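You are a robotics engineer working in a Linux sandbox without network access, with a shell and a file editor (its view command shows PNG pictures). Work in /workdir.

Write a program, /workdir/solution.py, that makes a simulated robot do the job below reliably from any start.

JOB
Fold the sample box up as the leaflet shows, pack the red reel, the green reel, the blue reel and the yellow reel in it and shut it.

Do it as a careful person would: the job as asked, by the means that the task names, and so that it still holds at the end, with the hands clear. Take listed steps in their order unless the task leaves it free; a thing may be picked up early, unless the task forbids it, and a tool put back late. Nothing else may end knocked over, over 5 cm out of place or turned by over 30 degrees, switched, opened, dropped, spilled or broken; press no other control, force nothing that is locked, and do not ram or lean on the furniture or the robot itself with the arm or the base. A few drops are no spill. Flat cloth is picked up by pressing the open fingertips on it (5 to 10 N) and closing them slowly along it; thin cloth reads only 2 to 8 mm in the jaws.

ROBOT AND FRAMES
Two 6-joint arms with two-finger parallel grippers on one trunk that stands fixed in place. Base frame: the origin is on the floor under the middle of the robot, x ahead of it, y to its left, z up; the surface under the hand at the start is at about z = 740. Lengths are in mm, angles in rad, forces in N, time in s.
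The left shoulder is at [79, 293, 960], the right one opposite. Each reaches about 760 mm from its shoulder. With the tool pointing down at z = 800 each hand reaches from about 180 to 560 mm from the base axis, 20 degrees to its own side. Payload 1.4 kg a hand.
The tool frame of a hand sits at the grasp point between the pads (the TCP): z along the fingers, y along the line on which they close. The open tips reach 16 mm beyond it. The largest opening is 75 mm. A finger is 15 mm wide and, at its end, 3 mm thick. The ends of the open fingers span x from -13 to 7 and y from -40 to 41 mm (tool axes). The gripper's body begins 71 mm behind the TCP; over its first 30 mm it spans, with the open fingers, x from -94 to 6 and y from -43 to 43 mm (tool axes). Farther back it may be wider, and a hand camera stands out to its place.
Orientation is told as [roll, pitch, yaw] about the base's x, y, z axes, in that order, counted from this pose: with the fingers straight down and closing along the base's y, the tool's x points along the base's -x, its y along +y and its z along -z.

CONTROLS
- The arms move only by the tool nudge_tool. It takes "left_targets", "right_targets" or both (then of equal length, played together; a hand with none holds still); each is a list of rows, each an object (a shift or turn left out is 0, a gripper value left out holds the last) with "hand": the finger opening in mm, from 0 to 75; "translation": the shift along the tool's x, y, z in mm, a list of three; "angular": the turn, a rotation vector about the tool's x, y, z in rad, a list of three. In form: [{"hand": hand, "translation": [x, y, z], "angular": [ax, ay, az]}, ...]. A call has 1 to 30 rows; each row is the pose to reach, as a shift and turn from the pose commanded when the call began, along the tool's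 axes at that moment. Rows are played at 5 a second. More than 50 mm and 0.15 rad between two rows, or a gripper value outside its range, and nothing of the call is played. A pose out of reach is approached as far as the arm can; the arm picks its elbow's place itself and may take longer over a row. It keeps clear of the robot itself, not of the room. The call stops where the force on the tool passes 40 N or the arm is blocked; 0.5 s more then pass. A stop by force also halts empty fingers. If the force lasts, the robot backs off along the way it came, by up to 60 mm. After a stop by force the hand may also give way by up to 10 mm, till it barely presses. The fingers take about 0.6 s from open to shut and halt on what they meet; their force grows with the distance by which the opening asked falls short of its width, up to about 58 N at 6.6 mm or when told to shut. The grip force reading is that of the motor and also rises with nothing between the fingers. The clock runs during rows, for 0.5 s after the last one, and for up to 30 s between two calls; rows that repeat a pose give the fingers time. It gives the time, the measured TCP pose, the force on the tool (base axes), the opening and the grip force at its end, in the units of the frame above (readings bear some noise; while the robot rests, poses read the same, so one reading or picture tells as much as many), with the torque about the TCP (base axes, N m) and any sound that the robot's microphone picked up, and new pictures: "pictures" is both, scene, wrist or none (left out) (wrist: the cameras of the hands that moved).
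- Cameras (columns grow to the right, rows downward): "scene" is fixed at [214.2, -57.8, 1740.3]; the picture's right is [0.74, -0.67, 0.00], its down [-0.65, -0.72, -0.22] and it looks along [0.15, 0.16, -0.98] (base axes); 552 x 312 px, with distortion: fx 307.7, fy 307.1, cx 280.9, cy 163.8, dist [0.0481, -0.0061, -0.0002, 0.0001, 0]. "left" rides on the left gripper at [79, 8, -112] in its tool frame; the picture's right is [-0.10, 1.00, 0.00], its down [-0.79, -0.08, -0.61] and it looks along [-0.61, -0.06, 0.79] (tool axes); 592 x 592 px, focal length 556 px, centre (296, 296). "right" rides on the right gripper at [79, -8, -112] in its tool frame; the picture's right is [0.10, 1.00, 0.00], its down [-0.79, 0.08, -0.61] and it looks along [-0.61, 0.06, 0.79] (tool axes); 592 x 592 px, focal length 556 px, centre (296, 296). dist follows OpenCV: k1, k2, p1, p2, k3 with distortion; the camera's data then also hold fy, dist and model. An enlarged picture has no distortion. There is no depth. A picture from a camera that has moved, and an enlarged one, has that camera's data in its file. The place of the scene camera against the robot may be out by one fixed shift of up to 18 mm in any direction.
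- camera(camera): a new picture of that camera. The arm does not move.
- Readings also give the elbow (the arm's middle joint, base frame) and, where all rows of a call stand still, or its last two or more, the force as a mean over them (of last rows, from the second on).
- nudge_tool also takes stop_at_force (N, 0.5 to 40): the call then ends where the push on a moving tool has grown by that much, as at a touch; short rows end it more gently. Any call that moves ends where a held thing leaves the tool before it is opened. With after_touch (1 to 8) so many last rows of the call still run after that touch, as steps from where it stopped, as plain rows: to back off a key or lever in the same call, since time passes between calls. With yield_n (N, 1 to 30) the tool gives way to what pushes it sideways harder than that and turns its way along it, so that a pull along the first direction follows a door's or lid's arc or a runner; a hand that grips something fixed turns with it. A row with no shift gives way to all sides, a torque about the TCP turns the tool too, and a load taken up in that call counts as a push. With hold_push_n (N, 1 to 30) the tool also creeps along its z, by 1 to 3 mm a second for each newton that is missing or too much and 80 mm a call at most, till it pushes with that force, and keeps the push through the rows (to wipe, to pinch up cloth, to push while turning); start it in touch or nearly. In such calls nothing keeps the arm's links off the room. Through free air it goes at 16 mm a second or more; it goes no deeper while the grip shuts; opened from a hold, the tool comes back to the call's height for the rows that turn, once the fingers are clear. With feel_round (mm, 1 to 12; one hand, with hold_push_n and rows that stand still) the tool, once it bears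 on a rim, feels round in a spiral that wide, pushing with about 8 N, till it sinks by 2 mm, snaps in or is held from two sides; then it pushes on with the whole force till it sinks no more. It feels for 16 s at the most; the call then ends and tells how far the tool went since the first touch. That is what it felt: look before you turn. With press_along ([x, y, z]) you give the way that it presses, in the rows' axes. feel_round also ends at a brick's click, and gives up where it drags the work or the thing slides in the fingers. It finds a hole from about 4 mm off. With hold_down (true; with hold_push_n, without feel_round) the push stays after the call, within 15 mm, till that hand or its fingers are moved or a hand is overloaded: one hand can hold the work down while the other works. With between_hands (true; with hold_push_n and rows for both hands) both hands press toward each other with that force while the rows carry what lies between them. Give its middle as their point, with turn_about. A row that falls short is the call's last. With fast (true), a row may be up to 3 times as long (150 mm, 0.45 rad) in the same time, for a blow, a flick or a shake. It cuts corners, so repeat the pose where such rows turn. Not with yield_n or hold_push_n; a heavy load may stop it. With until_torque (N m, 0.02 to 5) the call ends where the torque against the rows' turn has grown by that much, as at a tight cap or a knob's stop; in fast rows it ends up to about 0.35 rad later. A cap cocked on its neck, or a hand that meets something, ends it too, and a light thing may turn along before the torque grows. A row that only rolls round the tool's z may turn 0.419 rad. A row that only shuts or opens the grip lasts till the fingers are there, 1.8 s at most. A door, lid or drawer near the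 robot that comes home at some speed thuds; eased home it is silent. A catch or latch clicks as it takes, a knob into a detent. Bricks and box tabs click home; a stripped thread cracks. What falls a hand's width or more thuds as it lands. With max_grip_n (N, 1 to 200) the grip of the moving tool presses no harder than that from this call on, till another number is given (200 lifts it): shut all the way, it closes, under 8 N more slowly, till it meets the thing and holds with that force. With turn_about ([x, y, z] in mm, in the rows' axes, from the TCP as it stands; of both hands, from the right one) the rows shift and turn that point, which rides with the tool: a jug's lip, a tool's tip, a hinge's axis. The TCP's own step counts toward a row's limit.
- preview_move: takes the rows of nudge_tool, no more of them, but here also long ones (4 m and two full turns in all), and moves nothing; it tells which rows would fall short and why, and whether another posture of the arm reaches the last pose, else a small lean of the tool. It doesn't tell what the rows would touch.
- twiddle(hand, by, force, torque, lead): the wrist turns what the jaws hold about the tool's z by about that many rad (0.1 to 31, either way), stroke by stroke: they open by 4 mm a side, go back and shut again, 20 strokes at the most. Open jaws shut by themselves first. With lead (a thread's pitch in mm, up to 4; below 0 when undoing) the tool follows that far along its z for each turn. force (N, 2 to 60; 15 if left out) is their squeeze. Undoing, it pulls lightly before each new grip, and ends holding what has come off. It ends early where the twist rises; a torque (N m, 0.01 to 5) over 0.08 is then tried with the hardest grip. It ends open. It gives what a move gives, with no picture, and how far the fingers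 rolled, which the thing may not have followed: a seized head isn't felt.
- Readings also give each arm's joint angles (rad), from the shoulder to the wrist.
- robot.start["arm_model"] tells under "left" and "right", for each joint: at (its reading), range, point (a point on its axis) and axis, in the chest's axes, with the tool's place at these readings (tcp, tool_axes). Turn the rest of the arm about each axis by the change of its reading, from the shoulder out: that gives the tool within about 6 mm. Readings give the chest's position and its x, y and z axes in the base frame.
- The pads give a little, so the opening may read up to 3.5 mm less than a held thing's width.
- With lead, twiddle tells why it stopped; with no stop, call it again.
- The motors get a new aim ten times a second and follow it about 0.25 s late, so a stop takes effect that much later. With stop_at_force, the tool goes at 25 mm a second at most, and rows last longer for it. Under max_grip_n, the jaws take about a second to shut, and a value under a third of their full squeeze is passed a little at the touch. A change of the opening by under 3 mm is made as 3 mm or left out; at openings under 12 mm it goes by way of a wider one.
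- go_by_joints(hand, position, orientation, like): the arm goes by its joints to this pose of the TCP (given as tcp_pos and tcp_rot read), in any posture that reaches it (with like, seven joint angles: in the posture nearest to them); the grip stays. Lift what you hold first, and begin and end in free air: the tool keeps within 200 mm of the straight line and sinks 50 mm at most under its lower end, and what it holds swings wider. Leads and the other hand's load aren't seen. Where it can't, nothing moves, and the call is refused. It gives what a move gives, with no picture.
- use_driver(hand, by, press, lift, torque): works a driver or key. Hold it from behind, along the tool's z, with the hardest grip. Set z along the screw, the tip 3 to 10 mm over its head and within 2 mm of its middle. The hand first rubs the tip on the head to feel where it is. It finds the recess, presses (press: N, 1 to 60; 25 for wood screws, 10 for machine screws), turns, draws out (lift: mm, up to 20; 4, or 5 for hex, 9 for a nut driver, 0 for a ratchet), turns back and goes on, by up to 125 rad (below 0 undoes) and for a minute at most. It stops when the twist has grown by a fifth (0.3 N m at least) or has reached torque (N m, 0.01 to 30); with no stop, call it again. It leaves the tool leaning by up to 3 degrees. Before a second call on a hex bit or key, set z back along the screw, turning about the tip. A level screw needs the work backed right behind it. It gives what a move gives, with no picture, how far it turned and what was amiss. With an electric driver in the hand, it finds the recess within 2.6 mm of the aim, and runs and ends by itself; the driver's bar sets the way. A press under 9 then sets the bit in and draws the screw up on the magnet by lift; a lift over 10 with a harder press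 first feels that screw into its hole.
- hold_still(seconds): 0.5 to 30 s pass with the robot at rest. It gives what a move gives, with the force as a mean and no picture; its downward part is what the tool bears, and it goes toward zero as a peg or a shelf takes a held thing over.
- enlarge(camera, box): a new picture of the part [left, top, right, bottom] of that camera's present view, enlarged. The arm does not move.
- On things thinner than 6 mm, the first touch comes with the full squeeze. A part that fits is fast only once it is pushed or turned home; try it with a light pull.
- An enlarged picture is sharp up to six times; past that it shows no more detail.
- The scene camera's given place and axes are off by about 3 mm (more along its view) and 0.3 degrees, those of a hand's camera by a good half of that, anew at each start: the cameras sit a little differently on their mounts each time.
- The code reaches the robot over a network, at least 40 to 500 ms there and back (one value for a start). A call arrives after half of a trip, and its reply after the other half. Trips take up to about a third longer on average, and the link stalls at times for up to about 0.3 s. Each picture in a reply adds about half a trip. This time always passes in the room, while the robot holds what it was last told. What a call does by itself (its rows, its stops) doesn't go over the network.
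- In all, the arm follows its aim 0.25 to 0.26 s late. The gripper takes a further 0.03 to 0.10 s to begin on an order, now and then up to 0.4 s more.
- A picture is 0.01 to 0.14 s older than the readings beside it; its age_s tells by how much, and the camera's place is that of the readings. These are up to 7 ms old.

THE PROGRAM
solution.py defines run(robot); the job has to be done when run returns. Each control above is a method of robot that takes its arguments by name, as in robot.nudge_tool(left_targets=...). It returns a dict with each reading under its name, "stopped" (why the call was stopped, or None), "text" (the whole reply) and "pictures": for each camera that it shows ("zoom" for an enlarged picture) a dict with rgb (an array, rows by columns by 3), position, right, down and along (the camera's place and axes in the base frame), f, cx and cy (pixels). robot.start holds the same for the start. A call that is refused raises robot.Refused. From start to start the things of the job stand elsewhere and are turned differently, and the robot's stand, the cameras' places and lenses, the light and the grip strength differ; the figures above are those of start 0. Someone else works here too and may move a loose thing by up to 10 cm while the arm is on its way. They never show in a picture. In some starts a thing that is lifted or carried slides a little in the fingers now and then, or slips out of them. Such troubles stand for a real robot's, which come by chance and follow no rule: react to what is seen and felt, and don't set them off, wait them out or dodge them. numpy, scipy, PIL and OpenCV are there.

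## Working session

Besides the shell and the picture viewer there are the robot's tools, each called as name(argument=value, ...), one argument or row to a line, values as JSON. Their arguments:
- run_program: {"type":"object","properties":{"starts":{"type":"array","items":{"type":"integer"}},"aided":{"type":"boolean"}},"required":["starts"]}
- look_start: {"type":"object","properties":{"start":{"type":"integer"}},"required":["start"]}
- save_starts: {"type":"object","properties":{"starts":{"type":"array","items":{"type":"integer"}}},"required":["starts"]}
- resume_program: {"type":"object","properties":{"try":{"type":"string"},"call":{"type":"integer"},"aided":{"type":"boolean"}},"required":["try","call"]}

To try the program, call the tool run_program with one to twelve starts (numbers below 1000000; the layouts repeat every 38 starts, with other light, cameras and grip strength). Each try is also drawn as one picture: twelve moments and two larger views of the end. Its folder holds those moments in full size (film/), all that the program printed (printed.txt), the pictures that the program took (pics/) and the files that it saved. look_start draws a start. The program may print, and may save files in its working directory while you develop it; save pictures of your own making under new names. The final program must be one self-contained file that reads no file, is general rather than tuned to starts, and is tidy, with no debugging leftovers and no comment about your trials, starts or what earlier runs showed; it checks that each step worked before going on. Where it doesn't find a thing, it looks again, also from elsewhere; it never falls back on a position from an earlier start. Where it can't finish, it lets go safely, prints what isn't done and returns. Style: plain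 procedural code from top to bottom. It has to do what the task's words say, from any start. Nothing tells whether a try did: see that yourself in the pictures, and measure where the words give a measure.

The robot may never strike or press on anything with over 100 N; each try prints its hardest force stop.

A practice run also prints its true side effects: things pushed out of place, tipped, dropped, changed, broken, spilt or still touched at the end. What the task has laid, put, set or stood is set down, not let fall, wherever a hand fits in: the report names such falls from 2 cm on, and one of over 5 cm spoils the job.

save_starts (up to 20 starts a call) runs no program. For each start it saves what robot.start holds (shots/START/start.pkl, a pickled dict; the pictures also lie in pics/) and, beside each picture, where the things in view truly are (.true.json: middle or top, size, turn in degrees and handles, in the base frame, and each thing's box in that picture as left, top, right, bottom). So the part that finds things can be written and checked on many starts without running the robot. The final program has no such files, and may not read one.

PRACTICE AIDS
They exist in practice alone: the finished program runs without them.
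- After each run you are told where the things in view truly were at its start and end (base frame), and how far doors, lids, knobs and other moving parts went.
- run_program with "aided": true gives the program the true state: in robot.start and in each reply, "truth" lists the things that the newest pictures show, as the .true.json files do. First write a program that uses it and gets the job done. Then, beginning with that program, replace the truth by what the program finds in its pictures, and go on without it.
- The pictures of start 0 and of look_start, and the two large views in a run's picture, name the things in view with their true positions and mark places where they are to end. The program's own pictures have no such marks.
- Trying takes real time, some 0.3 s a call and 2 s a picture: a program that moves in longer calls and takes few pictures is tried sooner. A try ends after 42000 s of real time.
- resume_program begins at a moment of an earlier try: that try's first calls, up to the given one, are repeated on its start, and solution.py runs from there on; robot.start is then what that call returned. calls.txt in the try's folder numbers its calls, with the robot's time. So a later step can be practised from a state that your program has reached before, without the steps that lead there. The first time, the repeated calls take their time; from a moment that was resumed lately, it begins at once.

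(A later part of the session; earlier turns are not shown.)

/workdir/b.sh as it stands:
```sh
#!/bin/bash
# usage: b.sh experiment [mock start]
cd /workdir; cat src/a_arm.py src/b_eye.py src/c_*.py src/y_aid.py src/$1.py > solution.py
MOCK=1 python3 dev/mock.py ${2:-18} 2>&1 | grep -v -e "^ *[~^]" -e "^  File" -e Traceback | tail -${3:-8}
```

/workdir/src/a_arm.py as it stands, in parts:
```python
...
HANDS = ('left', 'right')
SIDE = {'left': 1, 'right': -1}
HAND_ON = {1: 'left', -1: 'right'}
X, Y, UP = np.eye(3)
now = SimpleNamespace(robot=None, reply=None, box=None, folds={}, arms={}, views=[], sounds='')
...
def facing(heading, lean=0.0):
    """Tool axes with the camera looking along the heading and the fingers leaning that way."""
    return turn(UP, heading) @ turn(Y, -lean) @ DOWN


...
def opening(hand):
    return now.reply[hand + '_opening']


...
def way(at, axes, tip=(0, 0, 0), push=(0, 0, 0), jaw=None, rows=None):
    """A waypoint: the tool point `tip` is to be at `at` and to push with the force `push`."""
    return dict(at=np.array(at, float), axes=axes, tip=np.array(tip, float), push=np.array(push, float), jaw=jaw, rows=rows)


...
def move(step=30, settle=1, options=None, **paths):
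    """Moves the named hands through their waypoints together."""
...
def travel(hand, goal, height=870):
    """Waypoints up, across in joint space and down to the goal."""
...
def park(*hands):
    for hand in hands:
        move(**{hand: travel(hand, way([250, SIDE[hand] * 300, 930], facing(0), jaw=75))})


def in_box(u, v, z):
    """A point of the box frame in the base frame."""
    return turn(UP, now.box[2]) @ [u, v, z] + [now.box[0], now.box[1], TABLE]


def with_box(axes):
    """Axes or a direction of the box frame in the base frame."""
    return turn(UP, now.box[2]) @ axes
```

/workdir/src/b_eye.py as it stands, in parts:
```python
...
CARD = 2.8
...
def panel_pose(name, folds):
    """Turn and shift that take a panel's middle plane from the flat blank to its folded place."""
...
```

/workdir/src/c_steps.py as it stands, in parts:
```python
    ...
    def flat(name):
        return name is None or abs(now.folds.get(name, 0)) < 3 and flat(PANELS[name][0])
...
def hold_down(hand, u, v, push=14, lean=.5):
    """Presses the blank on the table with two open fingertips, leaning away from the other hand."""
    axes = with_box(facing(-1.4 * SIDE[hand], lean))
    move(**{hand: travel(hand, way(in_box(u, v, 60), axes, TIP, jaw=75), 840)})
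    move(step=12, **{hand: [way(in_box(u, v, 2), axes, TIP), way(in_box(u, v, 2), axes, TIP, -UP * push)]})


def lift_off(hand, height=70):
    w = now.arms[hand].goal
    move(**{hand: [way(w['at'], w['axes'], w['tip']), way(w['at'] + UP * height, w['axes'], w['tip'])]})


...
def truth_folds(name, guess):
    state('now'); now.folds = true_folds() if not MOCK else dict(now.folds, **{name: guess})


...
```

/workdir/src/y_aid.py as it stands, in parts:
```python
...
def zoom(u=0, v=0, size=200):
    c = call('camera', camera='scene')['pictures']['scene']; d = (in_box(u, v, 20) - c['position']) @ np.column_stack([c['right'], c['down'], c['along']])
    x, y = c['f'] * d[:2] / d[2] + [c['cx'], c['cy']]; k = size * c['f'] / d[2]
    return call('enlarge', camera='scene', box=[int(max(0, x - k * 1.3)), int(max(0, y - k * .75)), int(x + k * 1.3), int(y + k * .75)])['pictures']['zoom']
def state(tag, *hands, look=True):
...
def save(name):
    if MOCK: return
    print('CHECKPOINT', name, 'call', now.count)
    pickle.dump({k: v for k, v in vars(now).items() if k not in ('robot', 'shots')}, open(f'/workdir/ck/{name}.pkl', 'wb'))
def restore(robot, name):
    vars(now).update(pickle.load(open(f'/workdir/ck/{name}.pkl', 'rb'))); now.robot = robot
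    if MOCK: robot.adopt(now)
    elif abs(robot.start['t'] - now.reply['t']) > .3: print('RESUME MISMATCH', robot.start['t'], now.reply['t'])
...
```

resume_program(
  try="037_start3",
  call=55,
  aided=true,
)

```text
start 3: the program ran to its end; ended at 220 s after 51 calls; force stops 0; side effects: none; picture: runs/041_start3/film.png
truly, at the start (base frame, mm): sample box middle [421.0, 24.0, 741.0], turned -106.0 degrees; reel middle [497.0, 382.0, 754.0], turned -3.0 degrees; sample box inside top [423.0, 24.0, 743.0], turned -106.0 degrees; reel middle [502.0, 472.0, 754.0], turned -3.0 degrees; reel middle [479.0, -225.0, 754.0], turned -111.0 degrees; reel middle [563.0, -257.0, 754.0], turned -111.0 degrees; sample box right front ear middle [298.0, -50.0, 741.0], turned to -0.0 degrees (shut 90.0, open 0.0); sample box right side middle [392.0, -77.0, 741.0], turned to -0.0 degrees (shut 90.0, open 0.0); sample box left front ear middle [357.0, 153.0, 741.0], turned to -0.0 degrees (shut 90.0, open 0.0); sample box front wall middle [329.0, 51.0, 741.0], turned to -0.0 degrees (shut 90.0, open 0.0); sample box right back ear middle [483.0, -104.0, 741.0], turned to 0.0 degrees (shut 90.0, open 0.0); sample box wall top middle [303.0, 59.0, 741.0], turned to -0.0 degrees (shut 90.0, open 0.0); sample box inner wall middle [277.0, 66.0, 741.0], turned to 0.0 degrees (shut 90.0, open 0.0); sample box left side middle [451.0, 126.0, 741.0], turned to -0.0 degrees (shut 90.0, open 0.0); sample box back wall middle [513.0, -3.0, 741.0], turned to -0.0 degrees (shut 90.0, open 0.0); second sample tray middle [521.0, -241.0, 746.0], turned -111.0 degrees
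truly, at the end (base frame, mm): sample box middle [360.0, 7.0, 742.0], turned -99.0 degrees; reel middle [497.0, 382.0, 754.0], turned -3.0 degrees; sample box inside top [362.0, 7.0, 743.0], turned -99.0 degrees; reel middle [502.0, 472.0, 754.0], turned -3.0 degrees; reel middle [479.0, -226.0, 754.0], turned -111.0 degrees; reel middle [563.0, -258.0, 754.0], turned -111.0 degrees; sample box left front ear middle [278.0, 111.0, 764.0], turned to -0.8 degrees (shut 90.0, open 0.0); sample box right front ear middle [250.0, -66.0, 764.0], turned to -0.8 degrees (shut 90.0, open 0.0); sample box left side middle [374.0, 95.0, 765.0], turned to 72.1 degrees (shut 90.0, open 0.0); sample box right side middle [346.0, -81.0, 765.0], turned to 72.2 degrees (shut 90.0, open 0.0); sample box right back ear middle [440.0, -96.0, 764.0], turned to -0.8 degrees (shut 90.0, open 0.0); sample box inner wall middle [212.0, 31.0, 742.0], turned to -0.0 degrees (shut 90.0, open 0.0); sample box wall top middle [238.0, 27.0, 742.0], turned to 0.0 degrees (shut 90.0, open 0.0); second sample tray middle [521.0, -242.0, 746.0], turned -111.0 degrees; sample box front wall middle [265.0, 22.0, 742.0], turned to 0.0 degrees (shut 90.0, open 0.0); first sample tray middle [500.0, 427.0, 746.0], turned -3.0 degrees
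truly, parts that move: sample box right front ear turns from 90 (shut) to 0 (open) degrees: -0 at the start, -7.3 to -0 on the way, -0.8 at the end; sample box right side turns from 90 (shut) to 0 (open) degrees: -0 at the start, -0 to 138.3 on the way, 72.2 at the end; sample box left front ear turns from 90 (shut) to 0 (open) degrees: -0 at the start, -7.8 to -0 on the way, -0.8 at the end; sample box front wall turns from 90 (shut) to 0 (open) degrees: -0 at the start, -0 to -0 on the way, 0 at the end; sample box right back ear turns from 90 (shut) to 0 (open) degrees: 0 at the start, -7.3 to 0.3 on the way, -0.8 at the end; sample box wall top turns from 90 (shut) to 0 (open) degrees: -0 at the start, -0 to -0 on the way, 0 at the end; sample box inner wall turns from 90 (shut) to 0 (open) degrees: 0 at the start, 0 to 0 on the way, -0 at the end; sample box left side turns from 90 (shut) to 0 (open) degrees: -0 at the start, -0 to 138.6 on the way, 72.1 at the end
  . match left 111 133
  . box [359.5   7.7] -9.8
hold #61 r e[-4,-1,0] F[0,-1,18] o75.0 g0 | 359,7,741 y-9 t0 ls=22 
touch #63 l e[-1,-1,2] F[-1,5,1] o40.4 g2 | 359,7,741 y-9 t0 ls=22 
arc 48 #65 l e[-1,2,-2] F[2,5,-3] o40.4 g2 | 360,7,741 y-9 t0 ls=44 
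arc 80 #67 l e[-1,-1,-1] F[-1,5,-4] o40.3 g2 | 360,7,742 y-9 t0 ls=80 
arc 111 #69 l e[0,-3,1] F[-2,6,2] o40.3 g1 | 360,6,741 y-9 t0 ls=109 
arc 143 #71 l e[0,-4,2] F[-4,9,7] o40.3 g2 | 360,6,741 y-9 t0 ls=139 lbe=-8 lfe=-8 
now #74 | 360,7,742 y-9 t0 ls=72 
  . match right 177 180
  . box [359.5   6.2] -9.9
down #79 r e[-2,-2,-3] F[1,-3,12] o74.9 g0 | 360,7,741 y-9 t0 ls=72 
closed #81 r e[-4,0,-3] F[0,-4,26] o67.7 g10 | 359,6,741 y-9 t0 ls=72 
rolled #83 r e[-4,-7,-1] F[-4,-5,26] o55.6 g7 | 359,6,741 y-9 t0 rs=48 ls=72 
now #85 | 360,7,742 y-9 t0 rs=22 ls=72 
  . match right 108 110
  . box [357.7   6.5] -9.7
hold #89 l e[-1,0,1] F[-2,1,20] o74.4 g0 | 360,7,741 y-9 t0 ls=72 rs=22 
touch #91 r e[1,-2,2] F[-3,-7,2] o39.9 g2 | 360,7,741 y-9 t0 rs=22 ls=72 
arc 48 #93 r e[0,-3,0] F[0,-5,-3] o40.0 g3 | 360,7,741 y-9 t0 rs=46 ls=72 
arc 80 #95 r e[1,2,1] F[-4,-7,-1] o39.9 g2 | 360,7,741 y-9 t0 ls=72 rs=83 
arc 111 #97 r e[0,3,-1] F[-3,-6,0] o39.9 g2 | 360,7,741 y-9 t0 ls=72 rs=113 
arc 143 #99 r e[1,1,1] F[-4,-9,7] o39.9 g1 | 360,7,741 y-9 t0 ls=72 rs=138 rbe=-7 rfe=-7 
now #102 | 360,7,742 y-9 t0 rs=72 ls=72 
CHECKPOINT sides call 106
```

```bash
cd /workdir; cat >> src/c_steps.py <<'E'

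def fold_ear(hand, end, upto, lean=.4, radius=43, tilt=(0, 20, 0, -12)):
    """The shut fingers go round the ear's crease and press it towards its wall; end is -1 in front and 1 behind."""
    s, name = SIDE[hand], f"{hand} {'front' if end < 0 else 'back'} ear"
    axes = with_box(facing(-s * np.pi / 2, lean))
    wall = now.folds[hand + ' side']

    def behind(degrees, force, away=0, z=41):
        a = np.radians(degrees)
        along, normal = np.array([end * np.cos(a), -s * np.sin(a), 0]), np.array([-end * np.sin(a), -s * np.cos(a), 0])
        leaning = np.radians(wall + np.interp(degrees, [-5, 25, 90, 130], tilt) * (force > 0))
        hinge = np.array([end * 68.2, s * (81.5 + 40 / np.tan(leaning)), z])
        clear = 15 * abs(normal[1]) + 7 * abs(normal[0]) + CARD / 2 + away
        return way(in_box(*(hinge + radius * along - clear * normal)), axes, (-8, 0, 0), with_box(normal) * force, 0)

    start = now.folds.get(name, 0)
    move(**{hand: travel(hand, behind(start, 0, 10, 85), 840)})
    move(step=12, **{hand: [behind(start, 0, 10)]})
    for part in np.array_split(np.linspace(start, upto, 24), 5):
        move(**{hand: [behind(a, 2 if a < 30 else 1.4) for a in part]})
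        state('ear %.0f' % part[-1], hand)
    move(step=12, **{hand: [behind(a, 0) for a in np.arange(upto - 15, upto - 100, -15)] + [behind(upto - 100, 0, 0, 95)]})
    truth_folds(name, upto - 67)

E
cat > src/e3.py <<'E'
def run(robot):
    restore(robot, 'sides')
    for hand in 'right', 'left':
        other = HAND_ON[-SIDE[hand]]
        hold_down(other, 0, 52 * SIDE[other], 12)
        fold_ear(hand, -1, 147); fold_ear(hand, 1, 165)
        lift_off(other); park(*HANDS)
    zoom(); save('ears')
E
./b.sh e3 3
```

```text
mock ok 44 calls
```

resume_program(
  try="041_start3",
  call=106,
  aided=true,
)

```text
start 3: the program ran to its end; ended at 334 s after 68 calls; force stops 0; side effects: none; picture: runs/042_start3/film.png
truly, at the start (base frame, mm): sample box middle [421.0, 24.0, 741.0], turned -106.0 degrees; reel middle [497.0, 382.0, 754.0], turned -3.0 degrees; sample box inside top [423.0, 24.0, 743.0], turned -106.0 degrees; reel middle [502.0, 472.0, 754.0], turned -3.0 degrees; reel middle [479.0, -225.0, 754.0], turned -111.0 degrees; reel middle [563.0, -257.0, 754.0], turned -111.0 degrees; sample box right front ear middle [298.0, -50.0, 741.0], turned to -0.0 degrees (shut 90.0, open 0.0); sample box right side middle [392.0, -77.0, 741.0], turned to -0.0 degrees (shut 90.0, open 0.0); sample box left front ear middle [357.0, 153.0, 741.0], turned to -0.0 degrees (shut 90.0, open 0.0); sample box front wall middle [329.0, 51.0, 741.0], turned to -0.0 degrees (shut 90.0, open 0.0); sample box right back ear middle [483.0, -104.0, 741.0], turned to 0.0 degrees (shut 90.0, open 0.0); sample box wall top middle [303.0, 59.0, 741.0], turned to -0.0 degrees (shut 90.0, open 0.0); sample box inner wall middle [277.0, 66.0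, 741.0], turned to 0.0 degrees (shut 90.0, open 0.0); sample box left side middle [451.0, 126.0, 741.0], turned to -0.0 degrees (shut 90.0, open 0.0); sample box back wall middle [513.0, -3.0, 741.0], turned to -0.0 degrees (shut 90.0, open 0.0); second sample tray middle [521.0, -241.0, 746.0], turned -111.0 degrees
truly, at the end (base frame, mm): sample box middle [362.0, 6.0, 742.0], turned -100.0 degrees; reel middle [497.0, 382.0, 754.0], turned -3.0 degrees; sample box inside top [364.0, 6.0, 743.0], turned -100.0 degrees; reel middle [502.0, 472.0, 754.0], turned -3.0 degrees; reel middle [479.0, -226.0, 754.0], turned -111.0 degrees; reel middle [563.0, -258.0, 754.0], turned -111.0 degrees; sample box left front ear middle [282.0, 112.0, 764.0], turned to 10.3 degrees (shut 90.0, open 0.0); sample box right front ear middle [250.0, -70.0, 762.0], turned to 1.1 degrees (shut 90.0, open 0.0); sample box right side middle [346.0, -87.0, 762.0], turned to 56.5 degrees (shut 90.0, open 0.0); sample box left side middle [379.0, 99.0, 762.0], turned to 56.5 degrees (shut 90.0, open 0.0); sample box right back ear middle [417.0, -77.0, 776.0], turned to 91.0 degrees (shut 90.0, open 0.0); sample box inner wall middle [214.0, 32.0, 742.0], turned to 1.2 degrees (shut 90.0, open 0.0); sample box wall top middle [241.0, 27.0, 742.0], turned to 0.0 degrees (shut 90.0, open 0.0); sample box front wall middle [268.0, 23.0, 742.0], turned to 0.0 degrees (shut 90.0, open 0.0); second sample tray middle [521.0, -242.0, 746.0], turned -111.0 degrees; sample box left back ear middle [441.0, 65.0, 776.0], turned to 91.5 degrees (shut 90.0, open 0.0)
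truly, parts that move: sample box right front ear turns from 90 (shut) to 0 (open) degrees: -0 at the start, -7.3 to 13.1 on the way, 1.1 at the end; sample box right side turns from 90 (shut) to 0 (open) degrees: -0 at the start, -0 to 138.3 on the way, 56.5 at the end; sample box left front ear turns from 90 (shut) to 0 (open) degrees: -0 at the start, -7.8 to 23.9 on the way, 10.3 at the end; sample box front wall turns from 90 (shut) to 0 (open) degrees: -0 at the start, -3.3 to -0 on the way, 0 at the end; sample box right back ear turns from 90 (shut) to 0 (open) degrees: 0 at the start, -7.3 to 172 on the way, 91 at the end; sample box wall top turns from 90 (shut) to 0 (open) degrees: -0 at the start, -0 to 1 on the way, 0 at the end; sample box inner wall turns from 90 (shut) to 0 (open) degrees: 0 at the start, 0 to 1.6 on the way, 1.2 at the end; sample box left side turns from 90 (shut) to 0 (open) degrees: -0 at the start, -0 to 138.6 on the way, 56.5 at the end
ear 25 #112 r e[11,5,5] F[-2,-5,4] o0.0 g0 | 360,7,742 y-9 t0 rfe=13 ls=72 rs=100 
ear 57 #114 r e[1,-12,3] F[-6,-5,7] o0.0 g0 | 360,7,742 y-9 t1 rfe=13 ls=72 front=-2 rs=106 
ear 89 #116 r e[-26,-20,-1] F[-8,-6,7] o0.0 g0 | 360,7,743 y-9 t1 rfe=13 ls=72 front=-3 inner=2 rs=110 
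ear 121 #118 r e[-10,-22,-7] F[-4,-4,4] o0.0 g0 | 360,7,742 y-9 t0 ls=72 rfe=7 rs=111 
ear 147 #120 r e[-11,-18,-7] F[-4,-2,1] o0.0 g0 | 361,7,742 y-9 t0 ls=72 rfe=6 rs=104 
now #122 | 360,7,741 y-9 t0 ls=72 rs=72 
ear 28 #126 r e[-3,5,5] F[-4,-3,2] o0.0 g0 | 361,7,741 y-9 t0 rbe=21 ls=72 rs=93 
ear 64 #128 r e[11,-11,4] F[6,-2,1] o0.0 g0 | 361,7,741 y-9 t0 rbe=23 ls=72 rs=95 
ear 100 #130 r e[5,2,2] F[6,2,-1] o0.0 g0 | 361,7,741 y-9 t0 rbe=91 ls=72 rs=87 
ear 136 #132 r e[3,-3,0] F[4,1,0] o0.0 g0 | 360,7,741 y-10 t0 rbe=147 ls=72 rs=63 
ear 165 #134 r e[1,-4,0] F[5,5,-3] o0.0 g0 | 361,7,741 y-10 t0 rbe=172 ls=72 rs=54 
now #136 | 361,7,741 y-10 t0 ls=72 rbe=91 rs=56 
ear 25 #145 l e[8,-4,1] F[-1,3,0] o0.0 g37 | 361,7,741 y-10 t0 lfe=20 rs=56 rbe=91 ls=94 
ear 57 #147 l e[-2,13,2] F[-4,8,6] o0.0 g37 | 361,7,742 y-10 t0 lfe=22 rs=56 rbe=91 ls=96 
ear 89 #149 l e[-31,21,2] F[-8,6,10] o0.0 g37 | 361,7,742 y-10 t0 lfe=22 rs=56 rbe=91 ls=96 
ear 121 #151 l e[-49,16,2] F[-10,5,8] o0.0 g36 | 361,7,741 y-10 t0 lfe=22 rs=56 rbe=91 ls=95 
ear 147 #153 l e[-48,16,-3] F[-9,3,5] o0.0 g36 | 363,6,741 y-10 t0 lfe=24 rs=56 rbe=91 ls=94 
now #155 | 362,6,741 y-10 t0 rs=56 lfe=10 rbe=91 ls=72 
ear 28 #159 l e[-2,-5,6] F[-1,3,2] o0.0 g37 | 362,6,741 y-10 t0 lbe=23 rs=56 rbe=91 ls=90 
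ear 64 #161 l e[12,11,5] F[10,-1,2] o0.0 g37 | 362,6,741 y-10 t0 lbe=24 rs=56 rbe=91 ls=95 
ear 100 #163 l e[7,-2,2] F[7,-3,0] o0.0 g37 | 362,6,741 y-10 t0 lbe=99 rs=56 rbe=91 ls=89 
ear 136 #165 l e[6,5,-2] F[5,-2,-2] o0.0 g37 | 362,6,741 y-10 t0 lbe=150 rs=56 ls=62 rbe=91 lfe=10 
ear 165 #167 l e[0,3,-2] F[3,-4,0] o0.0 g37 | 362,6,741 y-10 t0 lbe=172 rs=56 ls=53 rbe=91 lfe=10 
now #169 | 362,6,741 y-10 t0 rs=56 lbe=92 rbe=91 ls=56 
CHECKPOINT ears call 174
```

```bash
cd /workdir; python3 - <<'E'
s=open('src/c_steps.py').read()
i=s.index('def fold_ear');
s=s[:i]+'''def on_panel(name, folds, at, fingers, spine, tip=(0, 0, 16), push=(0, 0, 0), jaw=None):
    """A waypoint told in the flat blank's axes and carried along by a folded panel.

    The fingers point along `fingers`, and their straight backs look as nearly as they can along `spine`.
    """
    R, shift = panel_pose(name, {**now.folds, **folds})
    z = np.array(fingers) / np.linalg.norm(fingers)
    y = np.cross(z, spine) / np.linalg.norm(np.cross(z, spine))
    return way(in_box(*(R @ at + shift)), with_box(R @ np.column_stack([np.cross(y, z), y, z])), tip, with_box(R @ push), jaw)


def raised(w, height, **changes):
    return dict(w, at=w['at'] + UP * height, **changes)


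def grip(hand, w, force):
    """Shuts the fingers at a waypoint and tells the opening that is left."""
    now.arms[hand].goal['jaw'] = 0
    move(settle=2, options=dict(max_grip_n=force), **{hand: dict(w, jaw=0, rows=5)})
    return opening(hand)


def fold_ear(hand, end, first, upto, lean):
    """Pinches an ear and turns it about its crease; end is -1 in front and 1 behind."""
    s, name = SIDE[hand], f"{hand} {'front' if end < 0 else 'back'} ear"

    def at(angle, jaw, h=26):
        return on_panel(name, {name: angle}, (end * 109, s * (81.5 + h), 0), (end * np.sin(lean), -s * np.cos(lean), 0), -end * X, jaw=jaw)

    first = max(first, now.folds.get(name, 0))
    move(**{hand: travel(hand, at(first, 55, 75), 840)})
    move(step=15, **{hand: at(first, 55)})
    grip(hand, at(first, 0), 16); state('grip', hand)
    for part in np.array_split(np.linspace(first, upto, 24), 3):
        move(**{hand: [at(a, 0) for a in part]})
        state('ear %.0f' % part[-1], hand)
    rest = upto * .53
    move(**{hand: [at(a, 0) for a in np.linspace(upto, rest + 15, 6)] + [at(rest + 5, 40), at(rest, 45, 80)]})
    truth_folds(name, rest)


def squeeze_ear(hand, radius=36):
    """One finger backs the side wall while the other sweeps the back ear round and presses it flat."""
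    s, name = SIDE[hand], hand + ' back ear'

    def at(angle, away=0, h=24):
        a = np.radians(angle)
        gap = radius * np.sin(a) + 3
        return on_panel(hand + ' side', {}, (68.2 + radius * np.cos(a) + away + 1.5 * np.sin(a), s * (81.5 + h), -2), (0, -s, 0), -X, (7, s * gap / 2, 16), jaw=gap)

    start = now.folds[name]
    move(**{hand: travel(hand, at(start, 12, 75), 840)})
    move(step=15, **{hand: at(start, 12)})
    move(**{hand: [at(a) for a in np.linspace(start, 120, 7)]}); state('120', hand)
    move(**{hand: [at(a) for a in np.linspace(120, 160, 7)]}); state('160', hand)
    grip(hand, at(175), 12); state('flat', hand)
    move(**{hand: [at(a) for a in np.linspace(160, 80, 7)] + [at(80, 5, 80)]})
    truth_folds(name, 91)

'''
open('src/c_steps.py','w').write(s)
E
cat > src/e3.py <<'E'
def run(robot):
    restore(robot, 'sides')
    for hand in 'right', 'left':
        other = HAND_ON[-SIDE[hand]]
        hold_down(other, 0, 52 * SIDE[other], 12)
        fold_ear(hand, -1, 28, 158, .4); fold_ear(hand, 1, 0, 130, .1); squeeze_ear(hand)
        lift_off(other); park(*HANDS)
    zoom(); save('ears')
E
./b.sh e3 3
```

```text
   MOCK 8 right {'platform'} [277. -49. 861.]
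   room left 133 -0.448 [270. 109. 819.] [ 0.46  0.33  2.12  1.    1.01 -2.51]
    m=Mock(int(sys.argv[1]));g['run'](m);print('mock ok',m.n,'calls')
    fold_ear(hand, -1, 28, 158, .4); fold_ear(hand, 1, 0, 130, .1); squeeze_ear(hand)
    move(**{hand: travel(hand, at(first, 55, 75), 840)})
    raise Trouble(f'the {hand} hand cannot reach {min(plan, key=lambda row: row.room).goal["at"].round()}')
<run_path>.Trouble: the left hand cannot reach [270. 109. 819.]
```

```bash
cd /workdir; ls; ls src dev ck; wc -l src/*; cat b.sh
```

```text
b.sh
ck
dev
go.sh
mk.sh
mont.py
pics
rect.py
runs
shots
solution.py
src
start0
summ.py
ck:
b_left_side.pkl
cal314.pkl
ears.pkl
sides.pkl

dev:
aid.py
cal0.pkl
cal1.pkl
e1.py
e10.py
e11.py
e12.py
e13.py
e14.py
e15.py
e2.py
e3.py
e4.py
e5.py
e6.py
e7.py
e8.py
e9.py
kin.py
load.py
mock.py
mot.py
mot2.py
steps.py
t1.py
t10.py
t11.py
t12.py
t13.py
t14.py
t2.py
t3.py
t4.py
t5.py
t6.py
t7.py
t8.py
t9.py
vis.py

src:
a_arm.py
b_eye.py
c_steps.py
e1.py
e2.py
e3.py
y_aid.py
  272 src/a_arm.py
  225 src/b_eye.py
  179 src/c_steps.py
    9 src/e1.py
    6 src/e2.py
    8 src/e3.py
   61 src/y_aid.py
  760 total
#!/bin/bash
# usage: b.sh experiment [mock start]
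cd /workdir; cat src/a_arm.py src/b_eye.py src/c_*.py src/y_aid.py src/$1.py > solution.py
MOCK=1 python3 dev/mock.py ${2:-18} 2>&1 | grep -v -e "^ *[~^]" -e "^  File" -e Traceback | tail -${3:-8}
```

```bash
cd /workdir; cat src/a_arm.py
```

```text
"""Folds a roll-front mailer from its flat blank, packs four reels in it and shuts it.

Lengths are in mm.  The box frame has its origin on the table under the middle of the box's
floor, u towards the lid, v to the left and z up.
"""
from types import SimpleNamespace

import cv2
import numpy as np
from scipy.optimize import least_squares
from scipy.spatial.transform import Rotation

TABLE = 740.0
HANDS = ('left', 'right')
SIDE = {'left': 1, 'right': -1}
HAND_ON = {1: 'left', -1: 'right'}
X, Y, UP = np.eye(3)

now = SimpleNamespace(robot=None, reply=None, box=None, folds={}, arms={}, views=[], sounds='')


class Trouble(Exception):
    """A step did not go as planned."""


# ---------------------------------------------------------------- kinematics

JOINTS = [0, 1, 3, 4, 5, 6]                                  # the joints that move
STIFFNESS = np.array([80, 80, 80, 10, 10, 10.0])             # N m / rad
FRICTION = np.array([4, 13, 11, 10, 8, 8.0]) / 1000          # rad by which a joint trails its aim
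PLAY = np.array([2.4, 0, 0, 0, 0, 0]) / 1000                 # backlash behind the encoders, rad
FLEX = 0.1                                                   # give behind the encoders, as a share of the motor's
# An arm's errors: joint zeros, shift and turn of its foot, shift and turn of its camera.
ERROR_SPREAD = np.array([.01, .03, .03, .06, .03, .03, 8, 4, 3, .012, .02, .025, 1.3, 1.3, 1.3, .003, .003, .003])


def turn(axis, angle):
    x, y, z = axis
    cross = np.array([[0, -z, y], [z, 0, -x], [-y, x, 0]])
    return np.eye(3) + np.sin(angle) * cross + (1 - np.cos(angle)) * cross @ cross


def matrix(rotvec):
    return Rotation.from_rotvec(rotvec).as_matrix()


def vector(rotation):
    return Rotation.from_matrix(rotation).as_rotvec()


DOWN = np.diag([-1.0, 1.0, -1.0])


def facing(heading, lean=0.0):
    """Tool axes with the camera looking along the heading and the fingers leaning that way."""
    return turn(UP, heading) @ turn(Y, -lean) @ DOWN


def forward(arm, q):
    """Nominal tool position, tool axes and Jacobian at the joint angles q."""
    R, shift, points, axes = np.eye(3), np.zeros(3), [], []
    for point, axis, angle in zip(arm.points, arm.axes, q - arm.zero):
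        points.append(R @ point + shift)
        axes.append(R @ axis)
        step = turn(axis, angle)
        shift, R = shift + R @ (point - step @ point), R @ step
    p, axes = R @ arm.tcp + shift, np.array(axes)
    return p, R @ arm.tool, np.vstack([np.cross(axes, p - np.array(points)).T, axes.T])


def inverse(arm, p, R, q):
    """Joint angles near q that put the tool at a true pose, and how far they miss it."""
    foot, tilt = arm.points[0], matrix(arm.error[9:12])
    p, R = foot + tilt.T @ (p - foot - arm.error[6:9]), tilt.T @ R
    weight = np.array([1, 1, 1, 200, 200, 200.0])
    for _ in range(60):
        at, axes, J = forward(arm, q)
        miss = np.r_[p - at, vector(R @ axes.T)] * weight
        if np.abs(miss).max() < .05:
            break
        J = J * weight[:, None]
        step = np.linalg.solve(J.T @ J + 25 * np.eye(6), J.T @ miss)
        q = q + step * min(1, .4 / np.abs(step).max())
    return q, np.abs(miss).max()


def true_pose(arm, q, error=None):
    """Tool pose at the true joint angles q, with the foot where it really stands."""
    error = arm.error if error is None else error
    p, R, _ = forward(arm, q)
    foot, tilt = arm.points[0], matrix(error[9:12])
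    return foot + error[6:9] + tilt @ (p - foot), tilt @ R


def joints_read(hand):
    return np.array(now.reply[hand + '_joint angles'])[JOINTS]


def joints_unflexed(hand):
    """The joint readings, less the give that the encoders do not see."""
    arm, q = now.arms[hand], joints_read(hand)
    return q - FLEX * (arm.aim - q) - PLAY * arm.trail / FRICTION


def tool_pose(hand):
    arm = now.arms[hand]
    return true_pose(arm, joints_unflexed(hand) + arm.error[:6])


def opening(hand):
    return now.reply[hand + '_opening']


# ---------------------------------------------------------------- motion

def call(control, **arguments):
    try:
        reply = getattr(now.robot, control)(**arguments)
    except now.robot.Refused as refusal:
        raise Trouble(f'{control} was refused: {refusal}')
    if 'left_tcp_pos' in reply:
        now.reply = reply
    now.sounds += ' '.join(line for line in reply['text'].split('\n') if 'sound' in line)
    return reply


def way(at, axes, tip=(0, 0, 0), push=(0, 0, 0), jaw=None, rows=None):
    """A waypoint: the tool point `tip` is to be at `at` and to push with the force `push`."""
    return dict(at=np.array(at, float), axes=axes, tip=np.array(tip, float), push=np.array(push, float), jaw=jaw, rows=rows)


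def anchor(hand):
    """Makes the arm's present pose its commanded one, so that the next rows start from a known pose."""
    arm = now.arms[hand]
    position, orientation = now.reply[hand + '_tcp_pos'], now.reply[hand + '_tcp_rot']
    arm.aim, arm.trail = joints_read(hand), np.zeros(6)
    call('go_by_joints', hand=hand, position=list(position), orientation=list(orientation))
    arm.sent = np.array(position), Rotation.from_euler('xyz', orientation).as_matrix() @ DOWN
    arm.q = arm.aim + arm.error[:6]
    arm.goal = way(*true_pose(arm, arm.q))


def set_up(robot):
    now.robot, now.reply = robot, robot.start
    chest = np.array(robot.start['chest position'])
    for hand in HANDS:
        model = robot.start['arm_model'][hand]
        axes = np.array(model['axis'])[JOINTS]
        now.arms[hand] = SimpleNamespace(
            zero=np.array(model['at'])[JOINTS], limits=np.array(model['range'])[JOINTS],
            points=np.array(model['point'])[JOINTS] + chest, axes=axes / np.linalg.norm(axes, axis=1)[:, None],
            tcp=np.array(model['tcp']) + chest, tool=Rotation.from_matrix(np.array(model['tool_axes']).T).as_matrix(),
            error=np.zeros(18))
        anchor(hand)


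def between(start, end, step, angle, least=1):
    """Poses from just after `start` up to `end`, at most a step and an angle apart."""
    swing = vector(start[1].T @ end[1])
    n = int(max(least, np.ceil(np.linalg.norm(end[0] - start[0]) / step), np.ceil(np.linalg.norm(swing) / angle)))
    return [(start[0] + (end[0] - start[0]) * i / n, start[1] @ matrix(swing * i / n)) for i in range(1, n + 1)]


def filled_in(hand, ways, step):
    """One waypoint for each row of the path through `ways`."""
    last, rows = now.arms[hand].goal, []
    for w in ways:
        if w['jaw'] is None:
            w = dict(w, jaw=last['jaw'])
        jaw = opening(hand) if last['jaw'] is None else last['jaw']
        start = last['at'] + last['axes'] @ (w['tip'] - last['tip']), last['axes']
        poses = between(start, (w['at'], w['axes']), step, .11, w['rows'] or max(1, np.linalg.norm(w['push'] - last['push']) // 6))
        for i, (at, axes) in enumerate(poses, 1):
            share = i / len(poses)
            rows.append(way(at, axes, w['tip'], last['push'] + (w['push'] - last['push']) * share,
                            None if w['jaw'] is None else jaw + (w['jaw'] - jaw) * share))
        last = w
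    return rows


def aims(hand, rows):
    """For each row the joints' aim, led by their friction and by the give that its push needs."""
    arm = now.arms[hand]
    q, trail, out = arm.q, arm.trail, []
    for row in rows:
        reached, miss = inverse(arm, row['at'] - row['axes'] @ row['tip'], row['axes'], q)
        q, trail = reached, np.clip(trail + 3 * (reached - q), -FRICTION, FRICTION)
        _, R, J = forward(arm, q)
        torque = J.T @ np.r_[row['push'], np.cross(R @ row['tip'], row['push'])] / 1000
        aim = q - arm.error[:6] + (1 + FLEX) * (trail + torque / STIFFNESS) + PLAY * trail / FRICTION
        room = np.minimum(aim - arm.limits[:, 0], arm.limits[:, 1] - aim).min()
        out.append(SimpleNamespace(q=q, trail=trail, aim=aim, goal=row, room=room if miss < 1 else -1, pose=forward(arm, aim)[:2]))
    return out


def move(step=30, settle=1, options=None, **paths):
    """Moves the named hands through their waypoints together."""
    rows = {hand: filled_in(hand, ways if isinstance(ways, list) else [ways], step) for hand, ways in paths.items()}
    count = max(map(len, rows.values())) + settle
    plans = {hand: aims(hand, r + r[-1:] * (count - len(r))) for hand, r in rows.items()}
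    for hand, plan in plans.items():
        if min(row.room for row in plan) < 0:
            raise Trouble(f'the {hand} hand cannot reach {min(plan, key=lambda row: row.room).goal["at"].round()}')
    fine = {hand: [] for hand in plans}
    for i in range(count):
        last = {hand: fine[hand][-1][0] if i else now.arms[hand].sent for hand in plans}
        parts = max(len(between(last[hand], plan[i].pose, 48, .145)) for hand, plan in plans.items())
        for hand, plan in plans.items():
            fine[hand] += [(pose, plan[i]) for pose in between(last[hand], plan[i].pose, 48, .145, parts)]
    for first in range(0, len(next(iter(fine.values()))), 30):
        play({hand: path[first:first + 30] for hand, path in fine.items()}, options or {})


def play(paths, options):
    targets = {}
    for hand, path in paths.items():
        start, axes = now.arms[hand].sent
        targets[hand + '_targets'] = [
            dict(translation=(axes.T @ (p - start)).tolist(), angular=vector(axes.T @ R).tolist(),
                 **({} if row.goal['jaw'] is None else {'hand': float(np.clip(row.goal['jaw'], 0, 75))}))
            for (p, R), row in path]
    reply = call('nudge_tool', **targets, **options)
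    for hand, path in paths.items():
        arm = now.arms[hand]
        arm.sent, row = path[-1]
        arm.q, arm.trail, arm.aim, arm.goal = row.q, row.trail, row.aim, row.goal
    if reply['stopped'] or 'out of reach' in reply['text']:
        raise Trouble(f"a move was cut short: {reply['stopped'] or 'out of reach'}")


def travel(hand, goal, height=870):
    """Waypoints up, across in joint space and down to the goal."""
    arm = now.arms[hand]
    ends = []
    for w in arm.goal, goal:
        p = w['at'] - w['axes'] @ w['tip']
        ends.append((np.array([p[0], p[1], max(p[2], height)]), w['axes']))
    start = inverse(arm, *ends[0], arm.q)[0]
    end = posture(hand, *ends[1])
    shares = np.linspace(0, 1, int(np.abs(end - start).max() / .15) + 2)
    ways = [way(*true_pose(arm, start + (end - start) * share)) for share in shares]
    for w in ways[1:]:
        w['at'][2] = max(w['at'][2], height)
    ways[-1]['jaw'] = goal['jaw']
    return ways + [goal]


def posture(hand, p, R):
    """The elbow-up joint angles for a pose, with the wrist rolled the short way."""
    arm = now.arms[hand]
    reach = p - arm.points[0]
    azimuth = np.arctan2(reach[1], reach[0])
    heading = np.arctan2(-R[0, 1], R[1, 1])
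    roll = (heading - azimuth + np.pi) % (2 * np.pi) - np.pi
    sense = np.sign(arm.axes[0][2])
    return inverse(arm, p, R, np.array([sense * azimuth, .6, 1.7, 1, 1.57, -sense * roll]))[0]


def park(*hands):
    for hand in hands:
        move(**{hand: travel(hand, way([250, SIDE[hand] * 300, 930], facing(0), jaw=75))})


def in_box(u, v, z):
    """A point of the box frame in the base frame."""
    return turn(UP, now.box[2]) @ [u, v, z] + [now.box[0], now.box[1], TABLE]


def with_box(axes):
    """Axes or a direction of the box frame in the base frame."""
    return turn(UP, now.box[2]) @ axes
```

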